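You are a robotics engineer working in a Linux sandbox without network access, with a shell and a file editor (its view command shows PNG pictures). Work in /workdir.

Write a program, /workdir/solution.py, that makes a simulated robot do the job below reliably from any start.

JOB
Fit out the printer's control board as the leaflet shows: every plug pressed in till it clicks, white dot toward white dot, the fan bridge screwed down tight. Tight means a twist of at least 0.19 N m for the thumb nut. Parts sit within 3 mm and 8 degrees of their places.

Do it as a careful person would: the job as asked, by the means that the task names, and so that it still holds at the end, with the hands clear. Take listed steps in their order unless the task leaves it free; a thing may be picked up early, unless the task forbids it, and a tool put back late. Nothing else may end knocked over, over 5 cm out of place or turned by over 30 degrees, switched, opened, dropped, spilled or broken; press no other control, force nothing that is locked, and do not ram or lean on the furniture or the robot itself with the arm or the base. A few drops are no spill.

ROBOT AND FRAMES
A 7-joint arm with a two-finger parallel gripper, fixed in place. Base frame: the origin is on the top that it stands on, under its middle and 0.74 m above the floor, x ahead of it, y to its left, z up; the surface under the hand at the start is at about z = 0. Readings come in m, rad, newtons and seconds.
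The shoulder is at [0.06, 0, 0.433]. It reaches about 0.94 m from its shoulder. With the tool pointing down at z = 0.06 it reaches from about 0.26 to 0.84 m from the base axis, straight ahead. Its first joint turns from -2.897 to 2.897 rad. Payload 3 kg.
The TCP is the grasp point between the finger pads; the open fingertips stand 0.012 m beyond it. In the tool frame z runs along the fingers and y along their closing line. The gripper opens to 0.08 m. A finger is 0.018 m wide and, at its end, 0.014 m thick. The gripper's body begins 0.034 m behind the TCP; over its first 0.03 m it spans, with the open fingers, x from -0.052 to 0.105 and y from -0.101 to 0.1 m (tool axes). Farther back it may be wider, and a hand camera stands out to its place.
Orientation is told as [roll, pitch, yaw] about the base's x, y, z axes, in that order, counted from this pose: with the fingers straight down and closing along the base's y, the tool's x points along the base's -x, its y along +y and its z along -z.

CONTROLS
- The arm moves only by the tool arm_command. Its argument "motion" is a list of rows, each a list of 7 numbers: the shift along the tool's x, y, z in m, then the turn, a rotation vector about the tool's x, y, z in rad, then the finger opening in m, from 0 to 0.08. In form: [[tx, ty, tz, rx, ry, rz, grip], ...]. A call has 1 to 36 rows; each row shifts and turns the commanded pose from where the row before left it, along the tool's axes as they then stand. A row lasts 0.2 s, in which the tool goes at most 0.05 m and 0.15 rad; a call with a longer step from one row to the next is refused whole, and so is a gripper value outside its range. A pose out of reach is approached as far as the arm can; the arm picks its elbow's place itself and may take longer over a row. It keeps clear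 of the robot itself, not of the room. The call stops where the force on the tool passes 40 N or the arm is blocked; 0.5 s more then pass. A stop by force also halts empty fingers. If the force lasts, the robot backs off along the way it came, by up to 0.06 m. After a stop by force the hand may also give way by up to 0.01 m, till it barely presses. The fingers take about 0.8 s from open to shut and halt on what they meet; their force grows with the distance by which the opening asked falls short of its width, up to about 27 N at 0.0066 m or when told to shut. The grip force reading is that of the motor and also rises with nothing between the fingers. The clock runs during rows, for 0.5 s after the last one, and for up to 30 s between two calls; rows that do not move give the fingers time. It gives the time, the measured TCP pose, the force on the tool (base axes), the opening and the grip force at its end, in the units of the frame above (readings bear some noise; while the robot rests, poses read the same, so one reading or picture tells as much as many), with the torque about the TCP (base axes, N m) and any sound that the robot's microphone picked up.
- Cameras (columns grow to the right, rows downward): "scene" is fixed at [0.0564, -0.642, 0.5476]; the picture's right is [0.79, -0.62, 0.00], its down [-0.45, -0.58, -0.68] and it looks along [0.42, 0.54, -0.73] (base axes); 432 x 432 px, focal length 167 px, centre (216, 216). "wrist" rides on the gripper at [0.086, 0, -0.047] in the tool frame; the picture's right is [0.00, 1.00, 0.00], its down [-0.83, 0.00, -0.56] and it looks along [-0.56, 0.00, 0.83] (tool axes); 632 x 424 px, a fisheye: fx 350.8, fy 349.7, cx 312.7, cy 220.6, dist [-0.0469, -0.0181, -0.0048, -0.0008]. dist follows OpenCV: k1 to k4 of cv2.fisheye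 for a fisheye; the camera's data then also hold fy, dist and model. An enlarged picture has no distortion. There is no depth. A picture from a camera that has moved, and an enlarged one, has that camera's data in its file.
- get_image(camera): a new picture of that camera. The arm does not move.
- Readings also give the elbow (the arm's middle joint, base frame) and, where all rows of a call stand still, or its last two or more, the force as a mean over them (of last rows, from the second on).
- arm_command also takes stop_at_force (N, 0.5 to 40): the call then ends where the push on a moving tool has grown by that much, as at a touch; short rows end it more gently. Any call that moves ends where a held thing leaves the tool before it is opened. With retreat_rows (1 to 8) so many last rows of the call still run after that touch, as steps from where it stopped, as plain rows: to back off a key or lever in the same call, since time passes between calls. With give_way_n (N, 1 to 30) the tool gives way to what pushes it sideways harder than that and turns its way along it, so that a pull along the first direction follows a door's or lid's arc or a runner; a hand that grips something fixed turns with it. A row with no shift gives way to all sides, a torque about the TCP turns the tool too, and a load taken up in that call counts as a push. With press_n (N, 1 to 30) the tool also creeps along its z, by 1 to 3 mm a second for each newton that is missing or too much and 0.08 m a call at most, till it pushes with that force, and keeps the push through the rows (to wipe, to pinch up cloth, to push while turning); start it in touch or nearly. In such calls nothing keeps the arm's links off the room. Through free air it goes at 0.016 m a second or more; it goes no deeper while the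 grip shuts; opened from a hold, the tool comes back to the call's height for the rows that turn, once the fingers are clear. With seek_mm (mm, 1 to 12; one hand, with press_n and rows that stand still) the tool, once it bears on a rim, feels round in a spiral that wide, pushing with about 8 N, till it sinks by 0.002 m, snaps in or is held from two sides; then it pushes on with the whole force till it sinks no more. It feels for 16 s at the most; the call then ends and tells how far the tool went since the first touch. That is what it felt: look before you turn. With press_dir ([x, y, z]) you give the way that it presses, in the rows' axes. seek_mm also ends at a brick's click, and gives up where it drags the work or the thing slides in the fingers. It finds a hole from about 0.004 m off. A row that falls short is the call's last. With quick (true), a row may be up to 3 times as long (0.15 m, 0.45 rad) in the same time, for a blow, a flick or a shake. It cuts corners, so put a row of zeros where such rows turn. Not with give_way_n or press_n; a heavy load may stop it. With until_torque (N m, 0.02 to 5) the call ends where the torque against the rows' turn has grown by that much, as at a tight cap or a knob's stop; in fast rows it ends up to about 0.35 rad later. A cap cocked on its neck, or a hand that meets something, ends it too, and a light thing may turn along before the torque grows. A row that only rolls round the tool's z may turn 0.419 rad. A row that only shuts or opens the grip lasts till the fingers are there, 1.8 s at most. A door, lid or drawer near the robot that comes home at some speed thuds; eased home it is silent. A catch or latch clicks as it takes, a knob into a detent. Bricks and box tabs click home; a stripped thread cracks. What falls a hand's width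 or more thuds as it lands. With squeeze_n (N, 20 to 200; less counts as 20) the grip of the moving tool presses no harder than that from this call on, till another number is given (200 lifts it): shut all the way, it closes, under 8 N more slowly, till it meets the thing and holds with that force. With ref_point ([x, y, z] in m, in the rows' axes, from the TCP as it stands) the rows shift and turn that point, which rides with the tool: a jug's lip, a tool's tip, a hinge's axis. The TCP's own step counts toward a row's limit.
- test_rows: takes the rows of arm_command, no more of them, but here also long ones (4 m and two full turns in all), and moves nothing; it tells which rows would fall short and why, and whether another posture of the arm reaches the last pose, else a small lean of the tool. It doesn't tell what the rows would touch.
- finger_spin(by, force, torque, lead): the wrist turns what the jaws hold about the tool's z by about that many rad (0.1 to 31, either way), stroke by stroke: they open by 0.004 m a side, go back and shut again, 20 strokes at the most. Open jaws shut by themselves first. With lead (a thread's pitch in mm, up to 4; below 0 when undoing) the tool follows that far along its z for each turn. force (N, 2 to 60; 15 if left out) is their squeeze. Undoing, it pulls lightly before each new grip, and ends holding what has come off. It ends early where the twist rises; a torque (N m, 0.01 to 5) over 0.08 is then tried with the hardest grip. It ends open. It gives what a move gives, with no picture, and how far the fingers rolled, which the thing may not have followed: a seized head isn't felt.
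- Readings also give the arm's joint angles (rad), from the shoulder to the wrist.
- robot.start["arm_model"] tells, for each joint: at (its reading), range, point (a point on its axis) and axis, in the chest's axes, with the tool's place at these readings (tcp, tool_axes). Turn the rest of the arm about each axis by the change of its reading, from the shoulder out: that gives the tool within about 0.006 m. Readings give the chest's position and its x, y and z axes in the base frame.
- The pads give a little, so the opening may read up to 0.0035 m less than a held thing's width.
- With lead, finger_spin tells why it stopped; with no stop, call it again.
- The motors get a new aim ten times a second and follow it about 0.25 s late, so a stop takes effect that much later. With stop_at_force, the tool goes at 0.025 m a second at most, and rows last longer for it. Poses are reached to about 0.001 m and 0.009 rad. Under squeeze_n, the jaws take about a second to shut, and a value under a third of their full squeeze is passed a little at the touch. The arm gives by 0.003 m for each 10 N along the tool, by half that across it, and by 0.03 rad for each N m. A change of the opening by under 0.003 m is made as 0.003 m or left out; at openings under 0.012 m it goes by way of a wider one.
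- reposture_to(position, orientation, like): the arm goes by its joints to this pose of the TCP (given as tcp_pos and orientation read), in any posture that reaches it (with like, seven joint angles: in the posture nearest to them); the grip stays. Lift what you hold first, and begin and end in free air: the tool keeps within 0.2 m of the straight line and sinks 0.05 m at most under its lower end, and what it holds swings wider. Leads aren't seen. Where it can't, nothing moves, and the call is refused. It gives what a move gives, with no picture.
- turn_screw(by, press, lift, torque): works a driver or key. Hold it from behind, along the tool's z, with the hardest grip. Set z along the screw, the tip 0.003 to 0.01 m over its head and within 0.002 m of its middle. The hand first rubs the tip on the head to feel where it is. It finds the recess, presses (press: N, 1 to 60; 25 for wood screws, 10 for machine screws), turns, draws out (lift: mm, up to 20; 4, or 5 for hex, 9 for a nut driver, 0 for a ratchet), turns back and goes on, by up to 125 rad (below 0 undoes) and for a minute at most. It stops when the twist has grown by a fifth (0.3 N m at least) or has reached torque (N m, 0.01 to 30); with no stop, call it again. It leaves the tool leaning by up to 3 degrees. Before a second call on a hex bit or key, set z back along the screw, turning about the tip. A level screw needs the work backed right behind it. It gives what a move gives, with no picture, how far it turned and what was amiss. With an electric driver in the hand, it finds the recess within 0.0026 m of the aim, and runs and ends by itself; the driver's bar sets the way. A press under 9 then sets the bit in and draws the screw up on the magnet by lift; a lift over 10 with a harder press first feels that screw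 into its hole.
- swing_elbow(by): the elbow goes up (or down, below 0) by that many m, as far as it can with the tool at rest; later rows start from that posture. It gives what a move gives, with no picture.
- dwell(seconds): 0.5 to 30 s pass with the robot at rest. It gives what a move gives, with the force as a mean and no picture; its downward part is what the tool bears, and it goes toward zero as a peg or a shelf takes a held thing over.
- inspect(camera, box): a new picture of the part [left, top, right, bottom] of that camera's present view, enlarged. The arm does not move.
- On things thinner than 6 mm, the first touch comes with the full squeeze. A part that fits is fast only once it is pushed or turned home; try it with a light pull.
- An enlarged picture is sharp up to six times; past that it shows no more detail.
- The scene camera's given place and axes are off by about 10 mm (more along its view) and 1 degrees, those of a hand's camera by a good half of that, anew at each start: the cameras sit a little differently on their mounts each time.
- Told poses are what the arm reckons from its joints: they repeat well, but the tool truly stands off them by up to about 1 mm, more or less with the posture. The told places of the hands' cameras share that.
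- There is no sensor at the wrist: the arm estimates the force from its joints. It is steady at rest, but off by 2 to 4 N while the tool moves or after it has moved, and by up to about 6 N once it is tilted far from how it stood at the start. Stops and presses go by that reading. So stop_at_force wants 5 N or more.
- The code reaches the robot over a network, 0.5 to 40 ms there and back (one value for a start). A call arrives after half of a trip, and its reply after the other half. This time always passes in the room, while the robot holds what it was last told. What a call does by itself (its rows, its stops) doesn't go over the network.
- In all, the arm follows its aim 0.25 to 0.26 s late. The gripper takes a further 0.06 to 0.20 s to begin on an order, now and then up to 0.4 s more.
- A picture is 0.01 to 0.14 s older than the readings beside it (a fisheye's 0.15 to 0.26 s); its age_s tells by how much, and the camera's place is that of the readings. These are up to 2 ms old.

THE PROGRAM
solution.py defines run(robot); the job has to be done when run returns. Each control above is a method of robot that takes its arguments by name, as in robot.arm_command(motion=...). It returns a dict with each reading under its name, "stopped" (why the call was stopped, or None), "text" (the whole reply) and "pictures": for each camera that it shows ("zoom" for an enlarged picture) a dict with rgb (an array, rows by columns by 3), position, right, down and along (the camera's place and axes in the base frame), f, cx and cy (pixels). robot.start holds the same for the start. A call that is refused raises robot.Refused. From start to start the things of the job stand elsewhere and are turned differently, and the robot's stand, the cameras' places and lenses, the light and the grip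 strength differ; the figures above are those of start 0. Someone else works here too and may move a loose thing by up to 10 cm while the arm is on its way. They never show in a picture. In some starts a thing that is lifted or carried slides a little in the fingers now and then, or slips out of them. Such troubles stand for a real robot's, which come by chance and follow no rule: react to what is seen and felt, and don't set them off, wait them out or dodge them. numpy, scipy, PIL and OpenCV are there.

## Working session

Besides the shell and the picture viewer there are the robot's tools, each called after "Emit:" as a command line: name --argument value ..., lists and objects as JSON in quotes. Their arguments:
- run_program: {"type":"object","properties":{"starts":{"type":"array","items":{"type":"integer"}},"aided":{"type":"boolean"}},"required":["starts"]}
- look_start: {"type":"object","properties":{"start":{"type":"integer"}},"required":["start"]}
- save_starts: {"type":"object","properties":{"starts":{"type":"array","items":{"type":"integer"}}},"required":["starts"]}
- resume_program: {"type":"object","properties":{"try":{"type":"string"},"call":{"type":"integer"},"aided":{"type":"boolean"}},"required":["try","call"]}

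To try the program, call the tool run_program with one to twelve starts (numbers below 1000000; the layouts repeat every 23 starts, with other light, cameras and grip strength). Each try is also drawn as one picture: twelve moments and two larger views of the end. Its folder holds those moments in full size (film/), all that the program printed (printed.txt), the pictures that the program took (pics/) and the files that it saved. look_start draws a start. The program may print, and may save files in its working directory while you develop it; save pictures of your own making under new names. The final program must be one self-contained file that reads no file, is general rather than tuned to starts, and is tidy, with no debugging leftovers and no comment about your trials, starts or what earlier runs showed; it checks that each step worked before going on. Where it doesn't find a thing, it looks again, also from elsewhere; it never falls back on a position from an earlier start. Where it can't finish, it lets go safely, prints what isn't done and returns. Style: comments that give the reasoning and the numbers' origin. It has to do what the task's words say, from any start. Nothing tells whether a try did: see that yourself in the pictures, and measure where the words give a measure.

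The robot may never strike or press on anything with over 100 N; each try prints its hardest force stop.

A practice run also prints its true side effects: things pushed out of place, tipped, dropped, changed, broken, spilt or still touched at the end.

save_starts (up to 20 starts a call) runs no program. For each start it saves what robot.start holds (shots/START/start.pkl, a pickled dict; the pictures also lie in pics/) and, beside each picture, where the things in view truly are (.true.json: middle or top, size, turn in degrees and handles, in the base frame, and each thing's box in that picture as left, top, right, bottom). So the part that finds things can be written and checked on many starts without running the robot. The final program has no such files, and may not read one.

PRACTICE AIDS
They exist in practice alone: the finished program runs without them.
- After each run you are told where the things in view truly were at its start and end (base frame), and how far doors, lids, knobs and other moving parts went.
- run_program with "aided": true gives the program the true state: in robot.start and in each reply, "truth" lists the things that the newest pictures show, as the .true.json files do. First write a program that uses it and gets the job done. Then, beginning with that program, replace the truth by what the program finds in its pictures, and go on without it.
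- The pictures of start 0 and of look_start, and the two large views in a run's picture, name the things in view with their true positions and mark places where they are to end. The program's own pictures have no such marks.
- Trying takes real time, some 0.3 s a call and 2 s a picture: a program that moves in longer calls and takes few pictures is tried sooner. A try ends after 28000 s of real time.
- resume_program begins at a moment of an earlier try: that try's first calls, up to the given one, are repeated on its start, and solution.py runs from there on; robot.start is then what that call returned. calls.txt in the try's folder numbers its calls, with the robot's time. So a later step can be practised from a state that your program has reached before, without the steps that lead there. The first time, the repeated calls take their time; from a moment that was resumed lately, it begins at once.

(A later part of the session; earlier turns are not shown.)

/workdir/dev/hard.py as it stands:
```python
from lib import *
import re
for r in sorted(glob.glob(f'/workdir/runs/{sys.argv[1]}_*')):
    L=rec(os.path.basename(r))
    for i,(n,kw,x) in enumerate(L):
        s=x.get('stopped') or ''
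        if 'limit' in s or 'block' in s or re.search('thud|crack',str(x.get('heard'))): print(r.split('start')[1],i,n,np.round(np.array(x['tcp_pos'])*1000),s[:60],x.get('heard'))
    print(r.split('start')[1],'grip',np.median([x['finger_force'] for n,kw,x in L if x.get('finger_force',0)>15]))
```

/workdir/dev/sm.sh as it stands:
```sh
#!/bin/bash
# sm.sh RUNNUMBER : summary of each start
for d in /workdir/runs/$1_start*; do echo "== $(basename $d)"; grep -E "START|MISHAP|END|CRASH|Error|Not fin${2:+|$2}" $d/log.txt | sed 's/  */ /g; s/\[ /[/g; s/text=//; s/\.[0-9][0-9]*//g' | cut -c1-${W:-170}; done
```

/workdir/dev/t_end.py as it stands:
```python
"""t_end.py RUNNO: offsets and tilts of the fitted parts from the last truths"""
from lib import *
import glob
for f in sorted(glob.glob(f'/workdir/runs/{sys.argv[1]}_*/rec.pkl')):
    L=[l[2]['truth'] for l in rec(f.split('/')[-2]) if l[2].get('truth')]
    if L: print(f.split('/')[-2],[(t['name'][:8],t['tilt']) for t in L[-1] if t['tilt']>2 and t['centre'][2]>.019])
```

```bash
cd /workdir; ls; ls runs | tail -20; wc -l src/*.py; cat solution.py
```

```text
dev
pics
runs
shots
solution.py
src
start0
024_start14
024_start20
024_start6
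025_start14
025_start25
025_start26
025_start28
025_start30
025_start31
025_start32
025_start33
025_start34
025_start47
026_start26
027_start26
028_start26
029_start25
030_start14
031_start6
032_start6
   193 src/p1_geom.py
    77 src/p2_kin.py
    73 src/p3_coll.py
   172 src/p4_things.py
   208 src/p5_view.py
   225 src/p6_find.py
   255 src/p7_arm.py
   411 src/p8_bench.py
   252 src/p9_plan.py
   448 src/pa_job.py
  2314 total
import sys,time,traceback; sys.path.insert(0,'/workdir/dev')
import lib
from lib import *
def run(robot):
    out=sys.stdout; sys.stdout=open('log.txt','w'); t0=time.time()
    robot=Rec(robot); J=lib.Job; jobs=[]
    def make(r):
        j=J(r); jobs.append(j); lib._dbg.update(on=True,robot=robot,arm=j.arm,job=j); return j
    lib.Job=make
    try: lib.run(robot)
    except Exception: traceback.print_exc(file=sys.stdout); print('CRASH')
    try: audit(robot,jobs[0])
    except Exception: traceback.print_exc(file=sys.stdout)
    print('END done',jobs[0].done,'real',round(time.time()-t0),'cpu',round(time.process_time()),'calls',robot.n)
    sys.stdout.flush(); sys.stdout=out
```

Emit:
run_program --starts '[14,26,30,31,35,36]' --aided true

```text
start 14: the program ran to its end; ended at 1434 s after 845 calls; force stops 0; side effects: none; picture: runs/033_start14/film.png
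truly, at the start (base frame, m): fan bridge middle [0.292, 0.169, 0.007], turned 26.0 degrees; white spacer middle [0.67, 0.105, 0.017], turned -138.0 degrees; white spacer middle [0.223, -0.273, 0.017], turned 42.0 degrees; blue motor driver middle [0.716, 0.125, 0.008], turned -80.0 degrees; blue motor driver middle [0.84, 0.154, 0.008], turned -139.0 degrees; blue motor driver middle [0.632, 0.323, 0.014], turned -14.0 degrees; blue motor driver middle [0.528, 0.24, 0.008], turned -91.0 degrees; gold motor driver middle [0.398, 0.354, 0.008], turned -92.0 degrees; green terminal plug middle [0.265, -0.062, 0.014], turned -146.0 degrees; green terminal plug middle [0.164, 0.041, 0.008], turned -67.0 degrees; green terminal plug middle [0.324, 0.064, 0.008], turned 109.0 degrees; red fuse middle [0.442, -0.049, 0.007], turned -137.0 degrees; yellow fuse middle [0.345, -0.246, 0.003], turned 134.0 degrees; orange relay middle [0.454, 0.226, 0.009], turned 21.0 degrees; wireless module middle [0.265, -0.166, 0.026], turned -135.0 degrees; teal firmware stick middle [0.233, -0.099, 0.027], turned -135.0 degrees
truly, at the end (base frame, m): fan bridge middle [0.52, 0.046, 0.052], turned 45.0 degrees; blue motor driver middle [0.497, 0.023, 0.023], turned -135.0 degrees; blue motor driver middle [0.52, 0.046, 0.023], turned -135.0 degrees; gold motor driver middle [0.474, 0.001, 0.023], turned -135.0 degrees; green terminal plug middle [0.513, 0.146, 0.022], turned -135.0 degrees; green terminal plug middle [0.495, 0.127, 0.022], turned -135.0 degrees; green terminal plug middle [0.532, 0.164, 0.022], turned -134.0 degrees; red fuse middle [0.475, 0.107, 0.021], turned -135.0 degrees; yellow fuse middle [0.46, 0.092, 0.021], turned -134.0 degrees; orange relay middle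 [0.44, 0.072, 0.023], turned -135.0 degrees; wireless module middle [0.419, 0.051, 0.031], turned -135.0 degrees; teal firmware stick middle [0.401, 0.033, 0.032], turned -136.0 degrees; thumb nut middle [0.588, 0.114, 0.056], turned -88.0 degrees; thumb nut middle [0.452, -0.022, 0.056], turned 43.0 degrees; leaflet middle [0.7, -0.109, 0.133], turned -136.0 degrees; plug holder middle [0.29, -0.092, 0.006], turned -135.0 degrees

start 26: the program ran to its end; ended at 1476 s after 821 calls; force stops 0; side effects: none; picture: runs/033_start26/film.png
truly, at the start (base frame, m): fan bridge middle [0.383, 0.151, 0.007], turned 3.0 degrees; white spacer middle [0.395, 0.092, 0.017], turned 43.0 degrees; white spacer middle [0.517, 0.418, 0.017], turned 123.0 degrees; blue motor driver middle [0.368, 0.383, 0.012], turned 175.0 degrees; blue motor driver middle [0.348, 0.058, 0.008], turned -81.0 degrees; blue motor driver middle [0.239, 0.401, 0.008], turned 105.0 degrees; blue motor driver middle [0.148, 0.414, 0.008], turned -130.0 degrees; gold motor driver middle [0.274, 0.321, 0.012], turned -93.0 degrees; green terminal plug middle [0.546, 0.017, 0.008], turned 0.0 degrees; green terminal plug middle [0.521, 0.378, 0.012], turned 17.0 degrees; green terminal plug middle [0.62, 0.323, 0.014], turned 139.0 degrees; red fuse middle [0.566, 0.269, 0.009], turned -174.0 degrees; yellow fuse middle [0.785, 0.244, 0.003], turned -28.0 degrees; orange relay middle [0.285, 0.064, 0.009], turned 125.0 degrees; wireless module middle [0.73, 0.305, 0.026], turned 0.0 degrees; teal firmware stick middle [0.705, 0.235, 0.027], turned 0.0 degrees
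truly, at the end (base frame, m): fan bridge middle [0.4, 0.335, 0.052], turned 0.0 degrees; blue motor driver middle [0.336, 0.335, 0.024], turned 0.0 degrees; blue motor driver middle [0.4, 0.335, 0.023], turned 0.0 degrees; green terminal plug middle [0.36, 0.26, 0.022], turned 0.0 degrees; green terminal plug middle [0.308, 0.26, 0.022], turned -1.0 degrees; green terminal plug middle [0.334, 0.26, 0.022], turned -1.0 degrees; red fuse middle [0.388, 0.26, 0.022], turned 0.0 degrees; yellow fuse middle [0.41, 0.26, 0.021], turned 0.0 degrees; orange relay middle [0.438, 0.26, 0.023], turned 0.0 degrees; wireless module middle [0.468, 0.26, 0.031], turned -1.0 degrees; teal firmware stick middle [0.494, 0.26, 0.032], turned 180.0 degrees; thumb nut middle [0.304, 0.335, 0.056], turned 3.0 degrees; thumb nut middle [0.496, 0.335, 0.056], turned 153.0 degrees; leaflet middle [0.496, 0.577, 0.133], turned -3.0 degrees; driver holder middle [0.14, 0.27, 0.006], turned 0.0 degrees; plug holder middle [0.66, 0.27, 0.006], turned 0.0 degrees

start 30: the program ran to its end; ended at 1363 s after 812 calls; force stops 0; side effects: none; picture: runs/033_start30/film.png
truly, at the start (base frame, m): fan bridge middle [0.0, -0.4, 0.007], turned 2.0 degrees; white spacer middle [0.358, -0.192, 0.017], turned -14.0 degrees; white spacer middle [0.176, -0.657, 0.017], turned -147.0 degrees; blue motor driver middle [0.203, -0.256, 0.015], turned -142.0 degrees; blue motor driver middle [0.077, -0.236, 0.008], turned 103.0 degrees; blue motor driver middle [0.331, -0.286, 0.008], turned -165.0 degrees; blue motor driver middle [0.138, -0.259, 0.014], turned 99.0 degrees; gold motor driver middle [0.347, -0.374, 0.009], turned -32.0 degrees; green terminal plug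 middle [0.345, -0.566, 0.009], turned 0.0 degrees; green terminal plug middle [0.303, -0.788, 0.014], turned -29.0 degrees; green terminal plug middle [0.089, -0.763, 0.008], turned -166.0 degrees; red fuse middle [0.193, -0.618, 0.003], turned 179.0 degrees; yellow fuse middle [0.075, -0.601, 0.003], turned 35.0 degrees; orange relay middle [0.264, -0.213, 0.012], turned -3.0 degrees; wireless module middle [0.355, -0.774, 0.026], turned -81.0 degrees; teal firmware stick middle [0.282, -0.761, 0.027], turned -81.0 degrees
truly, at the end (base frame, m): fan bridge middle [0.285, -0.45, 0.052], turned 90.0 degrees; blue motor driver middle [0.285, -0.482, 0.023], turned -90.0 degrees; blue motor driver middle [0.285, -0.45, 0.023], turned -90.0 degrees; gold motor driver middle [0.285, -0.514, 0.023], turned -90.0 degrees; green terminal plug middle [0.21, -0.358, 0.022], turned -89.0 degrees; green terminal plug middle [0.21, -0.41, 0.022], turned -89.0 degrees; green terminal plug middle [0.21, -0.384, 0.022], turned -90.0 degrees; red fuse middle [0.21, -0.438, 0.022], turned -90.0 degrees; yellow fuse middle [0.21, -0.46, 0.021], turned -90.0 degrees; orange relay middle [0.21, -0.488, 0.023], turned -91.0 degrees; wireless module middle [0.21, -0.518, 0.031], turned -89.0 degrees; teal firmware stick middle [0.21, -0.545, 0.032], turned 90.0 degrees; thumb nut middle [0.285, -0.354, 0.056], turned -73.0 degrees; thumb nut middle [0.285, -0.546, 0.056], turned 33.0 degrees; leaflet middle [0.51, -0.333, 0.133], turned -85.0 degrees; plug holder middle [0.309, -0.711, 0.006], turned -81.0 degrees

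start 31: the program ran to its end; ended at 441 s after 290 calls; force stops 0; side effects: none; picture: runs/033_start31/film.png
truly, at the start (base frame, m): fan bridge middle [0.393, -0.485, 0.007], turned 141.0 degrees; white spacer middle [0.368, 0.007, 0.017], turned -55.0 degrees; white spacer middle [0.832, -0.349, 0.017], turned 90.0 degrees; blue motor driver middle [0.51, -0.041, 0.008], turned 118.0 degrees; blue motor driver middle [0.274, -0.216, 0.008], turned -105.0 degrees; blue motor driver middle [0.39, 0.092, 0.008], turned -148.0 degrees; blue motor driver middle [0.473, 0.006, 0.008], turned -35.0 degrees; green terminal plug middle [0.498, -0.351, 0.008], turned 138.0 degrees; green terminal plug middle [0.679, -0.237, 0.008], turned 55.0 degrees; green terminal plug middle [0.692, -0.174, 0.008], turned -116.0 degrees; red fuse middle [0.598, -0.147, 0.003], turned 77.0 degrees; yellow fuse middle [0.381, -0.288, 0.003], turned 28.0 degrees; orange relay middle [0.253, -0.268, 0.009], turned 157.0 degrees; wireless module middle [0.667, -0.437, 0.026], turned -42.0 degrees; teal firmware stick middle [0.602, -0.473, 0.027], turned -42.0 degrees; thumb nut middle [0.321, -0.238, 0.007], turned 152.0 degrees
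truly, at the end (base frame, m): fan bridge middle [0.393, -0.485, 0.007], turned 141.0 degrees; white spacer middle [0.368, 0.007, 0.017], turned -55.0 degrees; white spacer middle [0.832, -0.349, 0.017], turned 90.0 degrees; blue motor driver middle [0.439, -0.107, 0.023], turned -45.0 degrees; blue motor driver middle [0.484, -0.152, 0.023], turned -45.0 degrees; blue motor driver middle [0.507, -0.175, 0.023], turned -45.0 degrees; blue motor driver middle [0.462, -0.129, 0.023], turned -45.0 degrees; gold motor driver middle [0.156, -0.062, 0.008], turned -129.0 degrees; green terminal plug middle [0.498, -0.351, 0.008], turned 138.0 degrees; green terminal plug middle [0.679, -0.237, 0.008], turned 55.0 degrees; green terminal plug middle [0.692, -0.174, 0.008], turned -116.0 degrees; red fuse middle [0.598, -0.147, 0.003], turned 77.0 degrees; yellow fuse middle [0.381, -0.288, 0.003], turned 28.0 degrees; orange relay middle [0.253, -0.268, 0.009], turned 157.0 degrees; wireless module middle [0.667, -0.437, 0.026], turned -42.0 degrees; teal firmware stick middle [0.602, -0.473, 0.027], turned -42.0 degrees

start 35: the program ran to its end; ended at 1305 s after 803 calls; force stops 1, the hardest at 40 N; side effects: none; picture: runs/033_start35/film.png
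truly, at the start (base frame, m): fan bridge middle [0.598, 0.378, 0.007], turned 75.0 degrees; white spacer middle [0.725, 0.091, 0.017], turned 126.0 degrees; white spacer middle [0.502, 0.295, 0.017], turned 122.0 degrees; blue motor driver middle [0.828, 0.039, 0.008], turned 103.0 degrees; blue motor driver middle [0.739, 0.206, 0.015], turned -148.0 degrees; blue motor driver middle [0.691, 0.373, 0.008], turned 92.0 degrees; blue motor driver middle [0.778, 0.062, 0.008], turned -36.0 degrees; gold motor driver middle [0.683, 0.254, 0.008], turned -127.0 degrees; green terminal plug middle [0.359, 0.379, 0.008], turned 148.0 degrees; green terminal plug middle [0.339, 0.087, 0.014], turned 108.0 degrees; green terminal plug middle [0.431, 0.074, 0.012], turned 38.0 degrees; red fuse middle [0.255, 0.346, 0.003], turned -72.0 degrees; yellow fuse middle [0.398, 0.442, 0.003], turned 96.0 degrees; orange relay middle [0.715, 0.305, 0.009], turned 31.0 degrees; wireless module middle [0.221, 0.101, 0.026], turned 176.0 degrees; teal firmware stick middle [0.251, 0.169, 0.027], turned 176.0 degrees
truly, at the end (base frame, m): fan bridge middle [0.549, 0.115, 0.052], turned 0.0 degrees; blue motor driver middle [0.55, 0.115, 0.023], turned -180.0 degrees; blue motor driver middle [0.518, 0.115, 0.023], turned -180.0 degrees; gold motor driver middle [0.486, 0.115, 0.023], turned 180.0 degrees; green terminal plug middle [0.59, 0.19, 0.022], turned -180.0 degrees; green terminal plug middle [0.616, 0.19, 0.023], turned 180.0 degrees; green terminal plug middle [0.642, 0.19, 0.022], turned -180.0 degrees; red fuse middle [0.562, 0.19, 0.021], turned 180.0 degrees; yellow fuse middle [0.54, 0.19, 0.021], turned 180.0 degrees; orange relay middle [0.512, 0.19, 0.023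], turned 180.0 degrees; wireless module middle [0.483, 0.19, 0.031], turned 180.0 degrees; teal firmware stick middle [0.456, 0.19, 0.032], turned 0.0 degrees; thumb nut middle [0.646, 0.115, 0.056], turned 170.0 degrees; thumb nut middle [0.454, 0.115, 0.056], turned -111.0 degrees; driver holder middle [0.818, 0.186, 0.006], turned 179.0 degrees; leaflet middle [0.515, -0.124, 0.133], turned 171.0 degrees

start 36: the program ran to its end; ended at 1303 s after 787 calls; force stops 1, the hardest at 52 N; side effects: none; picture: runs/033_start36/film.png
truly, at the start (base frame, m): fan bridge middle [0.472, 0.235, 0.007], turned -135.0 degrees; white spacer middle [0.485, 0.335, 0.017], turned 26.0 degrees; white spacer middle [0.569, 0.367, 0.017], turned -10.0 degrees; blue motor driver middle [0.675, 0.226, 0.011], turned 73.0 degrees; blue motor driver middle [0.835, 0.221, 0.008], turned -134.0 degrees; blue motor driver middle [0.778, 0.296, 0.012], turned -28.0 degrees; blue motor driver middle [0.444, 0.363, 0.008], turned 78.0 degrees; gold motor driver middle [0.543, 0.451, 0.008], turned 61.0 degrees; green terminal plug middle [0.322, 0.131, 0.008], turned -173.0 degrees; green terminal plug middle [0.363, 0.227, 0.008], turned 76.0 degrees; green terminal plug middle [0.288, 0.297, 0.008], turned -108.0 degrees; red fuse middle [0.435, 0.095, 0.007], turned -128.0 degrees; yellow fuse middle [0.377, -0.107, 0.009], turned -66.0 degrees; orange relay middle [0.647, 0.262, 0.009], turned -47.0 degrees; wireless module middle [0.338, -0.133, 0.026], turned -115.0 degrees; teal firmware stick middle [0.286, -0.081, 0.027], turned -115.0 degrees
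truly, at the end (base frame, m): fan bridge middle [0.591, 0.117, 0.052], turned -135.0 degrees; blue motor driver middle [0.636, 0.162, 0.023], turned -135.0 degrees; blue motor driver middle [0.59, 0.117, 0.023], turned -135.0 degrees; green terminal plug middle [0.584, 0.216, 0.022], turned -135.0 degrees; green terminal plug middle [0.603, 0.235, 0.023], turned -135.0 degrees; green terminal plug middle [0.566, 0.198, 0.022], turned -135.0 degrees; red fuse middle [0.546, 0.178, 0.021], turned -135.0 degrees; yellow fuse middle [0.53, 0.163, 0.021], turned -135.0 degrees; orange relay middle [0.511, 0.143, 0.023], turned -135.0 degrees; wireless module middle [0.49, 0.122, 0.031], turned -135.0 degrees; teal firmware stick middle [0.471, 0.103, 0.032], turned 45.0 degrees; thumb nut middle [0.658, 0.185, 0.056], turned 69.0 degrees; thumb nut middle [0.523, 0.049, 0.056], turned -115.0 degrees; leaflet middle [0.672, -0.07, 0.133], turned -139.0 degrees; driver holder middle [0.728, 0.346, 0.006], turned -135.0 degrees; plug holder middle [0.337, -0.055, 0.006], turned -115.0 degrees
```

```bash
cd /workdir; cat src/pa_job.py
```

```text
# ----------------------------------------------------------------------------------------------
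# The job
# ----------------------------------------------------------------------------------------------

PUSH = 28           # N; plugs take up to about 25
TIGHT = 0.24        # N m: the 0.19 asked for, and the 0.05 by which the reading wanders in a short roll
NUT_SQUEEZE = 30    # N, with which the pads slip on a nut at about 0.35 N m
STROKE = 72         # degrees that the fingers can turn beside the fans


class Job:
    def __init__(self, robot):
        self.arm = Arm(robot)
        self.bench = Bench(self.arm)
        self.part = None            # the part that is being worked on
        self.in_hand = None         # its pose in the tool frame, while it is held
        self.as_taken = None        # the same, as reckoned from where it lay
        self.done = 0               # steps
        self.loose_nuts = 0         # that are on their thread but didn't prove tight

    # Taking a part and setting it down

    def hover(self, tool, posture):
        """Bring the hand over a pose, in a posture from which it can go down to it."""
        goal = self.arm.over(tool)
        options = postures(goal)
        if not len(options):
            raise NoWay("that is out of reach")
        self.arm.travel(goal, options[norm(options - posture, axis=1).argmin()])

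    def rise(self):
        self.arm.line(self.arm.over(self.arm.aim), 12)

    def planners(self, kind, slot):
        """What may be moved next: strays on the board, then a part of this kind, else what may be in its way."""
        bench = self.bench
        wanted = sorted(bench.loose(kind), key=lambda part: (part is not self.part, norm(part.middle - slot[:3, 3])))
        for part in bench.loose():
            if part is not wanted[0] and bench.floor_at(part.middle) == BOARD_TOP:
                yield Planner(bench, part, slot, aside=True)
        yield from (Planner(bench, part, slot) for part in wanted)

        for part in wanted:
            for other in Planner(bench, part, slot, alone=True).hindrances():
                yield Planner(bench, other, slot, aside=True)
        yield from (Planner(bench, part, slot, slack=slack) for slack in (1.5, 3) for part in wanted)

    @contextlib.contextmanager
    def trying(self, move):
        """If what is done within fails, grips like this one count for worse from then on."""
        self.bench.failed_grips.append(move.tool)
        yield
        self.bench.failed_grips.pop()

    def approach(self, planner):
        """Bring the open hand over the part and settle on a move from a close-up of it; None if there is none."""
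        arm, part = self.arm, planner.part
        for looks in range(4):
            for move in itertools.islice(planner.moves(), 8):
                distance, angle = apart(arm.pose, arm.over(move.tool))
                DEBUG("plan", kind=part.kind, purpose=move.purpose + "*" * planner.aside, cost=move.cost, lean=move.lean, width=move.width, opening=move.opening, tcp=move.grasp[:3, 3], up=move.tool[2, :3], d=[distance, angle])
                if looks and distance < 25 and angle < 20 and abs(arm.joints - move.posture).max() < 0.6:
                    return move
                with contextlib.suppress(NoWay), self.trying(move):
                    arm.open_wide(arm.over(move.tool))
                    self.hover(move.tool, move.posture)
                    break
            else:
                return None
            hidden = self.bench.hidden(part, part.T, arm.pose) > 0.3
            if looks == 3 or (looks and hidden):
                return move
            self.part = part
            if hidden:
                self.bench.look_closely(part)
            arm.open_wide()
            if not self.bench.refit(part):
                raise Mishap(f"the {part.kind.name} isn't where it was")

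    def take(self, move):
        arm, kind = self.arm, self.part.kind
        arm.grip = move.opening
        if arm.line(arm.over(move.tool)) or arm.feel(move.tool) > 2.5:
            DEBUG("down", stopped=arm.reading["stopped"], off=step_between(move.tool, arm.pose)[:3], force=arm.force)
            raise Mishap(f"the hand didn't get down to the {kind.name}")
        arm.set_grip(0)
        DEBUG("grip", off=step_between(move.tool, arm.pose)[:3], width=arm.width, want=move.width, force=arm.force, ff=arm.reading["finger_force"])
        if not (1 if move.purpose is SHIFT else max(1, move.width - 4)) < arm.width < move.width + 2:
            arm.set_grip(move.opening)
            raise Mishap(f"the fingers missed the {kind.name}")
        self.in_hand = inverse(arm.pose) @ move.tool @ inverse(move.grasp)
        self.in_hand[1, 3] = inverse(move.grasp)[1, 3]      # the jaws centre it
        self.as_taken, arm.load = self.in_hand, placed(kind.boxes, self.in_hand)
        self.rise()

    def see_held(self, also=np.zeros((0, 3))):
        """Measure how the part sits in the fingers, in a picture that also shows these points; None if it can't be made out."""
        arm, kind = self.arm, self.part.kind
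        if arm.width < 0.6:
            raise Mishap(f"the {kind.name} is gone from the fingers")
        tool = arm.pose
        view = self.bench.picture(np.vstack([surroundings(kind, tool @ self.in_hand, 8), also]))
        results = []
        for a in (0, -12, 12, -25, 25, -45, 45):    # it may have slid, and turned about the closing line
            guess = slide(kind.shape, tool @ pose(about(Y, a)) @ self.in_hand, view, 8 if a else 3)
            rating, T = rated_fit(kind, guess, view, COARSE + FINE, (0.02, 200))
            results.append((rating - abs(a) / 300, T))
            if rating > (1.0 if kind is SPACER else 1.3):
                break
        rating, T = best_first(results)[0]
        DEBUG("held", view, kind, T, ratings=[r[0] for r in results], change=step_between(self.in_hand, inverse(tool) @ T) * [1, 1, 1, 57, 57, 57])
        if rating < 0.8:
            return None
        if kind.round:      # its turn about its own axis can't be seen
            T = T @ pose(about(Z, heading((inverse(T) @ tool @ self.in_hand)[:, 0])))
        # One picture tells its distance to about 1.5 mm; if it hasn't slid, where it lay tells that twice as well.
        middle = apply(T, kind.shape.middle)
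        sight, change = unit(middle - view.eye), middle - apply(tool @ self.as_taken, kind.shape.middle)
        if norm(np.cross(sight, change)) < 1.8 and abs(sight @ change) < 4.5:
            T = shifted(T, -0.7 * (sight @ change) * sight)
        DEBUG("depth", along=sight @ change, across=norm(np.cross(sight, change)))
        self.in_hand, self.part.T = inverse(tool) @ T, T
        arm.load = placed(kind.boxes, self.in_hand)
        return view

    def carry(self, move):
        """Bring the held part over its goal; on the way it is no obstacle."""
        if self.part in self.bench.parts:
            self.bench.parts.remove(self.part)
        self.hover(move.goal @ move.grasp, move.goal_posture)

    def set_down(self, move):
        arm, part, kind = self.arm, self.part, self.part.kind
        self.carry(move)
        seen = move.purpose is not SHIFT and self.see_held() is not None
        grasp, hand = inverse(self.in_hand), np.vstack([HAND, fingers(move.width)])
        for lean in range(90):
            goal = leaning(kind, move.up, grasp[:3, 2], lean)
            goal = pose(about(Z, heading(arm.pose[:3, 1]) - heading((goal @ grasp)[:3, 1])), move.goal[:3, 3] * [1, 1, 0]) @ goal
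            spare = lowest(placed(hand, goal @ grasp), Z) - 0.5
            if spare > 0:
                break
        arm.line(arm.over(goal @ grasp))
        # A part whose seat in the fingers isn't known goes down till it touches.
        left = arm.feel(shifted(goal @ grasp, (0 if seen else -min(spare, 10)) * Z), 3)
        DEBUG("set", lean=lean, left=left, off=step_between(goal @ grasp, arm.pose)[:3], force=arm.force)
        if seen and left > 8:
            self.bench.bare[norm(apply(self.bench.board, WORK_AREA) - goal[:3, 3], axis=1) < 90] -= 0.5
            raise Mishap(f"something is in the way of the {kind.name}")
        self.let_go(arm.width + 16)
        part.T = pose(swing(goal[:3, :3] @ move.up, Z) @ goal[:3, :3], goal[:3, 3])
        part.T[2, 3] -= apply(part.T, kind.shape.corners)[:, 2].min()
        part.moves += 1
        self.bench.parts.append(part)

    def let_go(self, opening):
        self.arm.set_grip(min(opening, 80))
        self.arm.load, self.in_hand = np.zeros((0, 16)), None
        self.rise()

    # Fitting a part

    def sight_place(self, view):
        """The board's pose as a picture from beside the held part has it, or None if it doesn't show there."""
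        bench = self.bench
        fitted = [part for part in bench.parts if part.fitted]
        if self.part.kind is NUT:       # the bridge hides the board, and stands for it
            shape, T = next((BRIDGE.shape, part.T) for part in fitted if part.kind is BRIDGE)
        else:
            shape, T = BOARD, bench.board
        view.screens += [(part.kind.shape, part.T) for part in fitted + [self.part] if part.kind.shape is not shape]
        seen, score = fit(shape, slide(shape, T, view, 3), [view], FINE, (T, np.diag([1, 1, 3, 1e5, 1e5, 1e5])))
        DEBUG("place", view, self.part.kind, self.part.T, _board=seen @ inverse(T) @ bench.board, score=score, board=step_between(T, seen) * [1, 1, 1, 57, 57, 57])
        return seen @ inverse(T) @ bench.board if score > 0.36 and apart(seen, T)[0] < 4 else None

    def line_up(self, move, depth):
        """Hold the part squarely over its place, judged from pictures that show both; gives the tool's pose at home."""
        arm, bench = self.arm, self.bench
        place, sighted = inverse(bench.board) @ move.goal, False
        home = move.goal @ inverse(self.in_hand)
        arm.line(arm.over(home))
        for height in (depth + 9, depth + 3):
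            # Each correction goes with a step down, as the joints stick in moves of a millimetre.
            if arm.feel(shifted(home, height * Z)) > 3:
                raise Mishap("something is in the way over the board")
            view = self.see_held(ball(move.goal[:3, 3], 36))
            board = None if view is None else self.sight_place(view)
            sighted |= board is not None
            true_home = (bench.board if board is None else board) @ place @ inverse(self.in_hand)
            DEBUG("lineup", off=step_between(arm.pose, shifted(true_home, height * Z)) * [1, 1, 1, 57, 57, 57], lag=step_between(arm.pose, arm.aim) * [1, 1, 1, 57, 57, 57])
            home = nudged(true_home, 0.5 * step_between(arm.pose, arm.aim) * [1, 1, 0, 1, 1, 1])
        if not sighted and self.part.kind in (SPACER, BRIDGE, NUT):     # no click would tell that these are right
            raise Mishap("the board isn't where it was")
        return home

    def fit_part(self, planner, move, depth):
        arm, part, kind = self.arm, self.part, self.part.kind
        self.carry(move)
        if self.see_held() is None:
            raise Mishap(f"the {kind.name} can't be made out in the fingers")
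        distance, angle = apart(move.grasp, inverse(self.in_hand))
        if distance > 3 or angle > 6:
            move.grasp, move.goal_posture = inverse(self.in_hand), None
            if not planner.can_fit(move, depth / 2):
                raise Mishap(f"the {kind.name} has slid in the fingers")
            self.carry(move)
        home = self.line_up(move, depth)
        arm.heard = ""
        left = arm.feel(shifted(home, -2 * Z), 1.5) - 2
        DEBUG("enter", left=left, off=step_between(home, arm.pose)[:3], force=arm.force, heard=arm.heard)
        part.T = level(move.goal, planner.slot[2, 3])
        if kind is NUT:
            self.screw_down()
        elif kind in (SPACER, BRIDGE):
            self.slip_on(home, left)
        else:
            self.plug_in(move, home, depth, left)
        part.fitted = True
        self.bench.parts.append(part)

    def slip_on(self, home, left):
        """Get a spacer or the bridge all the way down the posts."""
        arm = self.arm
        if left > 2.5:
            arm.press(10, seek_mm=3)
            left = arm.feel(shifted(arm.aim, (home[2, 3] - 2 - arm.aim[2, 3]) * Z), 1.5) - 2
            DEBUG("seek", left=left, off=step_between(home, arm.pose)[:3], force=arm.force)
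        if left > 2.5:
            raise Mishap(f"the {self.part.kind.name} didn't go down the post")
        self.let_go(arm.width + 10)

    def plug_in(self, move, home, depth, left):
        """Press a plug home till it clicks."""
        arm = self.arm
        if move.grasp[2, 2] < -0.95:
            arm.press(PUSH, **({"seek_mm": 3} if left > depth - 1.5 else {}))
        else:
            # A leaning hand is close to the board, so its push is limited by distance. The shift
            # to the side lets the plug come upright as it goes in.
            if left > depth + 0.2:
                arm.press(9, seek_mm=2)
                DEBUG("seek", off=step_between(home, arm.pose)[:3], force=arm.force, heard=arm.heard, stopped=arm.reading["stopped"])
            arm.shift((home[2, 3] - 5 - arm.aim[2, 3]) * Z - 12 * move.goal[:3, 2] * [1, 1, 0], 1, stop_at_force=22)
        DEBUG("press", off=step_between(home, arm.pose)[:3], force=arm.force, heard=arm.heard, stopped=arm.reading["stopped"])
        entered = arm.pose[2, 3] - home[2, 3] < depth - 1.5
        if not arm.clicked and not entered:
            raise Mishap(f"the {self.part.kind.name} didn't go into its socket")
        self.let_go(arm.width + 8)
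        self.straighten()
        for force in (26, 31, 36):
            if not arm.clicked:
                self.press_top(force)
                self.straighten()
        if not arm.clicked:
            raise Mishap(f"the {self.part.kind.name} didn't click")

    def hover_square(self, T, height, turns=(0, 90, 180, 270)):
        """Bring the hand upright over a fitted part's pose; gives the tool's pose with the fingertips at that height."""
        arm, obstacles, options = self.arm, self.bench.obstacles(), []
        for a in turns:
            tool = T @ pose(about(Z, a) @ FINGERS_DOWN, (height + TIP) * Z)
            posture, cost = arm.best_posture(tool, obstacles)
            if posture is not None and gap(placed(arm.body(), shifted(tool, 2 * Z)), obstacles) > 0:
                options.append((cost, tool, posture))
        if not options:
            raise Mishap("there is no room for the hand over the board")
        _, tool, posture = min(options, key=lambda option: option[0])
        self.hover(tool, posture)
        return tool

    def see_plugged(self):
        """The axis of the plug that stands in its socket under the hand; None if it doesn't show there."""
        part, kind = self.part, self.part.kind
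        view = self.bench.picture(surroundings(kind, part.T, 12))
        view.screens += [(BOARD, self.bench.board)] + self.bench.neighbours(part)
        guesses = [slide(kind.shape, part.T @ pose(about(Y, a), Z), view, 4) for a in ((0,) if kind.lean else (-5, 0, 5))]
        rating, T = best_first(rated_fit(kind, guess, view, COARSE + FINE, (0.3, 20)) for guess in guesses)[0]
        DEBUG("plugged", view, kind, T, ratings=[rating], off=step_between(part.T, T)[:3], lean=angle_between(T[:3, 2], Z), true=[t["tilt"] for t in view.truth if t["name"].endswith(kind.name)])
        return T[:3, 2] if rating > 0.9 and angle_between(T[:3, 2], Z) < 20 and norm(step_between(part.T, T)[:2]) < 3.5 else None

    def straighten(self):
        """Take a thin plug from above, right it and press it: it can lean by 10 degrees in its socket, and stays as it is left."""
        arm, part, kind = self.arm, self.part, self.part.kind
        opening, pivot = 2 * kind.shape.high[1] + 9, apply(part.T, 2.5 * Z)
        for _ in range(0 if kind.lean else 3):
            arm.set_grip(opening)
            tool = self.hover_square(part.T, kind.height - 9, (0, 180))
            axis = self.see_plugged()
            if axis is None or (arm.clicked and angle_between(axis, Z) < 4):
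                return
            R = swing(Z, axis)
            if arm.feel(pose(R, pivot - R @ pivot) @ tool) < 2.5:
                arm.set_grip(0)
                arm.line(tool, 1, stop_at_force=2 * TOUCH)
                arm.press(10 if arm.clicked else PUSH)
                DEBUG("right", off=step_between(tool, arm.pose)[:3], force=arm.force, heard=arm.heard, width=arm.width)
            self.let_go(opening)

    def press_top(self, force):
        """Press the shut fingertips on a plug that is in its socket but hasn't clicked.

        Fingers that slid off under that force would strike the board. So the plug must be seen to
        stand straight, and the hand must not drift while the force builds up.
        """
        arm, kind = self.arm, self.part.kind
        arm.set_grip(0)
        tool = self.hover_square(self.part.T, kind.height)
        axis = self.see_plugged()
        if axis is None or angle_between(axis, Z) > 10:
            raise Mishap(f"the {kind.name} stands askew in its socket")
        arm.feel(shifted(tool, 8 * Z))
        arm.line(shifted(tool, -3 * Z), 1, stop_at_force=TOUCH)
        touch = arm.pose
        while not arm.clicked and arm.force[2] < force and arm.aim[2, 3] > tool[2, 3] - 0.4 * force:
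            if arm.shift(-2 * Z, 0.7, stop_at_force=12) or norm(step_between(touch, arm.pose)[:2]) > 3:
                break
            DEBUG("push", off=step_between(tool, arm.pose)[:3], force=arm.force, heard=arm.heard)
        DEBUG("top", off=step_between(tool, arm.pose)[:3], force=arm.force, heard=arm.heard)
        self.rise()

    def roll(self, rows, **options):
        """Rows of (degrees about the tool's z, opening)."""
        return self.arm.call("arm_command", motion=[[0, 0, 0, 0, 0, math.radians(a), grip / 1000] for a, grip in rows], **options)

    def spin_nut(self, strokes):
        """Turn the nut stroke by stroke, on which the pads slip once it is tight; gives whether it then resists enough."""
        arm, free = self.arm, 33        # 4 mm clear of the nut on each side
        arm.set_grip(free)
        start = self.hover_square(self.part.T, 6.5, (0, 180)) @ pose(about(Z, -STROKE / 2))
        arm.line(arm.over(start))
        stroke = [(0, 0)] + [(STROKE / 4, 0)] * 4 + [(0, free)] + [(-STROKE / 4, free)] * 4 + [(0, free)]
        # The last rows set the joints going the way of the test, as their friction shifts the reading.
        stopped = True
        for rows in [stroke * 3] * (strokes // 3) + [[(9, free)] * 2 + [(0, 0)] * 2]:
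            if stopped and arm.feel(start) > 2.5:
                raise Mishap("the fingers didn't get down to the thumb nut")
            stopped = self.roll(rows, squeeze_n=NUT_SQUEEZE)
        stopped = self.roll([(4, 0)] * 4, until_torque=TIGHT)
        DEBUG("spin", stopped=stopped, off=step_between(start, arm.pose), heard=arm.heard, width=arm.width)
        arm.aim = arm.pose
        arm.rest(squeeze_n=200)
        self.rise()
        return "torque grew" in (stopped or "")

    def screw_down(self):
        """Screw the nut down till it is tight, and feel that it then sits on the bridge."""
        arm, part = self.arm, self.part
        part.T[2, 3] = self.bench.board[2, 3] + BRIDGE_SEAT + 4
        arm.line(arm.aim @ pose(about(Z, STROKE)))      # the thread takes
        self.let_go(arm.width + 9)
        for strokes in (33, 6, 12, 33):                 # the thread's six turns take 31
            tight = self.spin_nut(strokes)
            arm.set_grip(0)
            top = self.hover_square(part.T, NUT.height)
            arm.feel(shifted(top, 8 * Z))
            height = arm.feel(shifted(top, -4 * Z), 1) - 4
            DEBUG("top", off=step_between(top, arm.pose)[:3], force=arm.force, heard=arm.heard)
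            self.rise()
            if height < -3:
                raise Mishap("the thumb nut isn't on its post")
            if tight and height < 2:
                return
        self.loose_nuts += 1

    # The whole

    def recover(self):
        """After a mishap: put down what is still held, and look at what lies there now."""
        arm, bench, part = self.arm, self.bench, self.part
        where = (part.middle if part in bench.loose() and self.in_hand is None else arm.pose[:3, 3]) * [1, 1, 0]
        self.rise()
        if self.in_hand is not None and arm.width > 0.6:
            part.T = arm.pose @ self.in_hand
            self.set_down(Planner(bench, part, part.T).way_out(inverse(self.in_hand), arm.width))
        elif part in bench.parts and self.in_hand is not None:
            bench.parts.remove(part)
        arm.load, self.in_hand = np.zeros((0, 16)), None
        arm.open_wide()
        if bench.floor_at(where) == BOARD_TOP:
            bench.scan(bench.check_board())
        else:
            bench.look_at(where, 330, straight_down(X))
            bench.scan(bench.picture())

    def advance(self, kind, place, depth):
        """Make one move toward a step; gives whether the step is done."""
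        self.bench.search(kind)
        if not self.bench.loose(kind):
            raise Lost(f"the {kind.name} is nowhere to be seen")
        for planner in self.planners(kind, self.bench.board @ pose(p=place)):
            move = self.approach(planner)
            if move:
                with self.trying(move):
                    self.take(move)
                if move.purpose is FIT:
                    self.fit_part(planner, move, depth)
                else:
                    self.set_down(move)
                return move.purpose is FIT
        self.part = self.bench.loose(kind)[0]
        self.bench.look_closely(self.part)
        self.bench.refit(self.part)
        raise Lost(f"there is no way to take the {kind.name}")

    def do_step(self, kind, place, depth):
        troubles, recovered = [], 0
        for _ in range(30):
            try:
                if recovered < len(troubles):
                    self.recover()
                    recovered = len(troubles)
                if self.advance(kind, place, depth):
                    return
            except Mishap as mishap:
                DEBUG("MISHAP", text=str(mishap), at=self.arm.pose[:3, 3], t=self.arm.reading["t"])
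                troubles.append(mishap)
                if len(troubles) > 10 or sum(isinstance(trouble, Lost) for trouble in troubles) > 2:
                    raise
        raise Mishap(f"the {kind.name} can't be brought to its place")

    def work(self):
        self.bench.survey()
        DEBUG("START", count=[len(self.bench.loose(kind)) for kind in KINDS], t=self.arm.reading["t"])
        for step in STEPS:
            self.do_step(*step)
            self.done += 1
            DEBUG("DONE", kind=step[0], t=self.arm.reading["t"])

    def withdraw(self):
        """Lower what is still held till it touches and let it go; lift the hand clear."""
        arm = self.arm
        if self.in_hand is not None:
            arm.feel(shifted(arm.aim, -arm.aim[2, 3] * Z))
            self.let_go(arm.width + 16)
        self.rise()
        arm.travel(shifted(arm.aim, 80 * Z))


def run(robot):
    job = Job(robot)
    try:
        job.work()
    except Mishap as mishap:
        print(f"Not finished, as {mishap}. Not fitted: " + ", ".join(kind.name for kind, _, _ in STEPS[job.done:]))
    if job.loose_nuts:
        print(f"Not finished: {job.loose_nuts} of the thumb nuts didn't get tight.")
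    with contextlib.suppress(Mishap):
        job.withdraw()
```

```bash
cd /workdir; dev/sm.sh 033; python dev/hard.py 033; cd dev; python t_end.py 033
```

```text
== 033_start14
[37 c46] START count=[4 1 3 1 1 1 1 1 2 1 2] t=39
[187 c311] MISHAP the held thing left the tool; the commanded pose is now the measured one at=[371 163 102] t=452
[192 c319] MISHAP the green plug isn't where it was at=[341 19. 83] t=462
[332 c580] MISHAP the held thing left the tool; the commanded pose is now the measured one at=[457 195 88. ] t=883
END done 18 real 1166 cpu 97 calls 842
== 033_start26
[42 c53] START count=[4 1 3 1 1 1 1 1 2 1 2] t=38
END done 18 real 1211 cpu 64 calls 821
== 033_start30
[36 c48] START count=[4 1 3 1 1 1 1 1 2 1 2] t=41
[451 c754] MISHAP the fingers missed the thumb nut at=[-71 -693 17] t=1204
END done 18 real 1111 cpu 75 calls 812
== 033_start31
[36 c49] START count=[4 1 3 1 1 1 1 1 2 1 2] t=50
[153 c257] MISHAP the fingers missed the gold driver at=[154. -144 19] t=366
[158 c266] MISHAP the gold driver isn't where it was at=[181 -187 83] t=376
[161 c272] MISHAP there is no way to take the gold driver at=[209 -81. 84] t=395
[164 c278] MISHAP there is no way to take the gold driver at=[214 -65 84] t=415
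[167 c284] MISHAP there is no way to take the gold driver at=[215. -63 83] t=435
Not finished, as there is no way to take the gold driver. Not fitted: gold driver, green plug, green plug, green plug, red fuse, yellow fuse, relay, wireless module, firm
END done 4 real 423 cpu 76 calls 290
== 033_start35
[36 c49] START count=[4 1 3 1 1 1 1 1 2 1 2] t=43
END done 18 real 1068 cpu 68 calls 802
== 033_start36
[36 c46] START count=[4 1 3 1 1 1 1 1 2 1 2] t=39
END done 18 real 1076 cpu 73 calls 787
14 grip 35.0
26 grip 23.0
30 grip 33.0
31 grip 43.0
35 486 arm_command [564. 190.  30.] stopped in row 4: the force on the tool passed its limit at  snap
35 grip 28.0
36 539 arm_command [509. 142.  31.] stopped in row 10: the force on the tool passed its limit at snap
36 grip 44.0
033_start14 []
033_start26 [('red fuse', 3)]
033_start30 [('red fuse', 3)]
033_start31 []
033_start35 []
033_start36 [('wireless', 3)]
```

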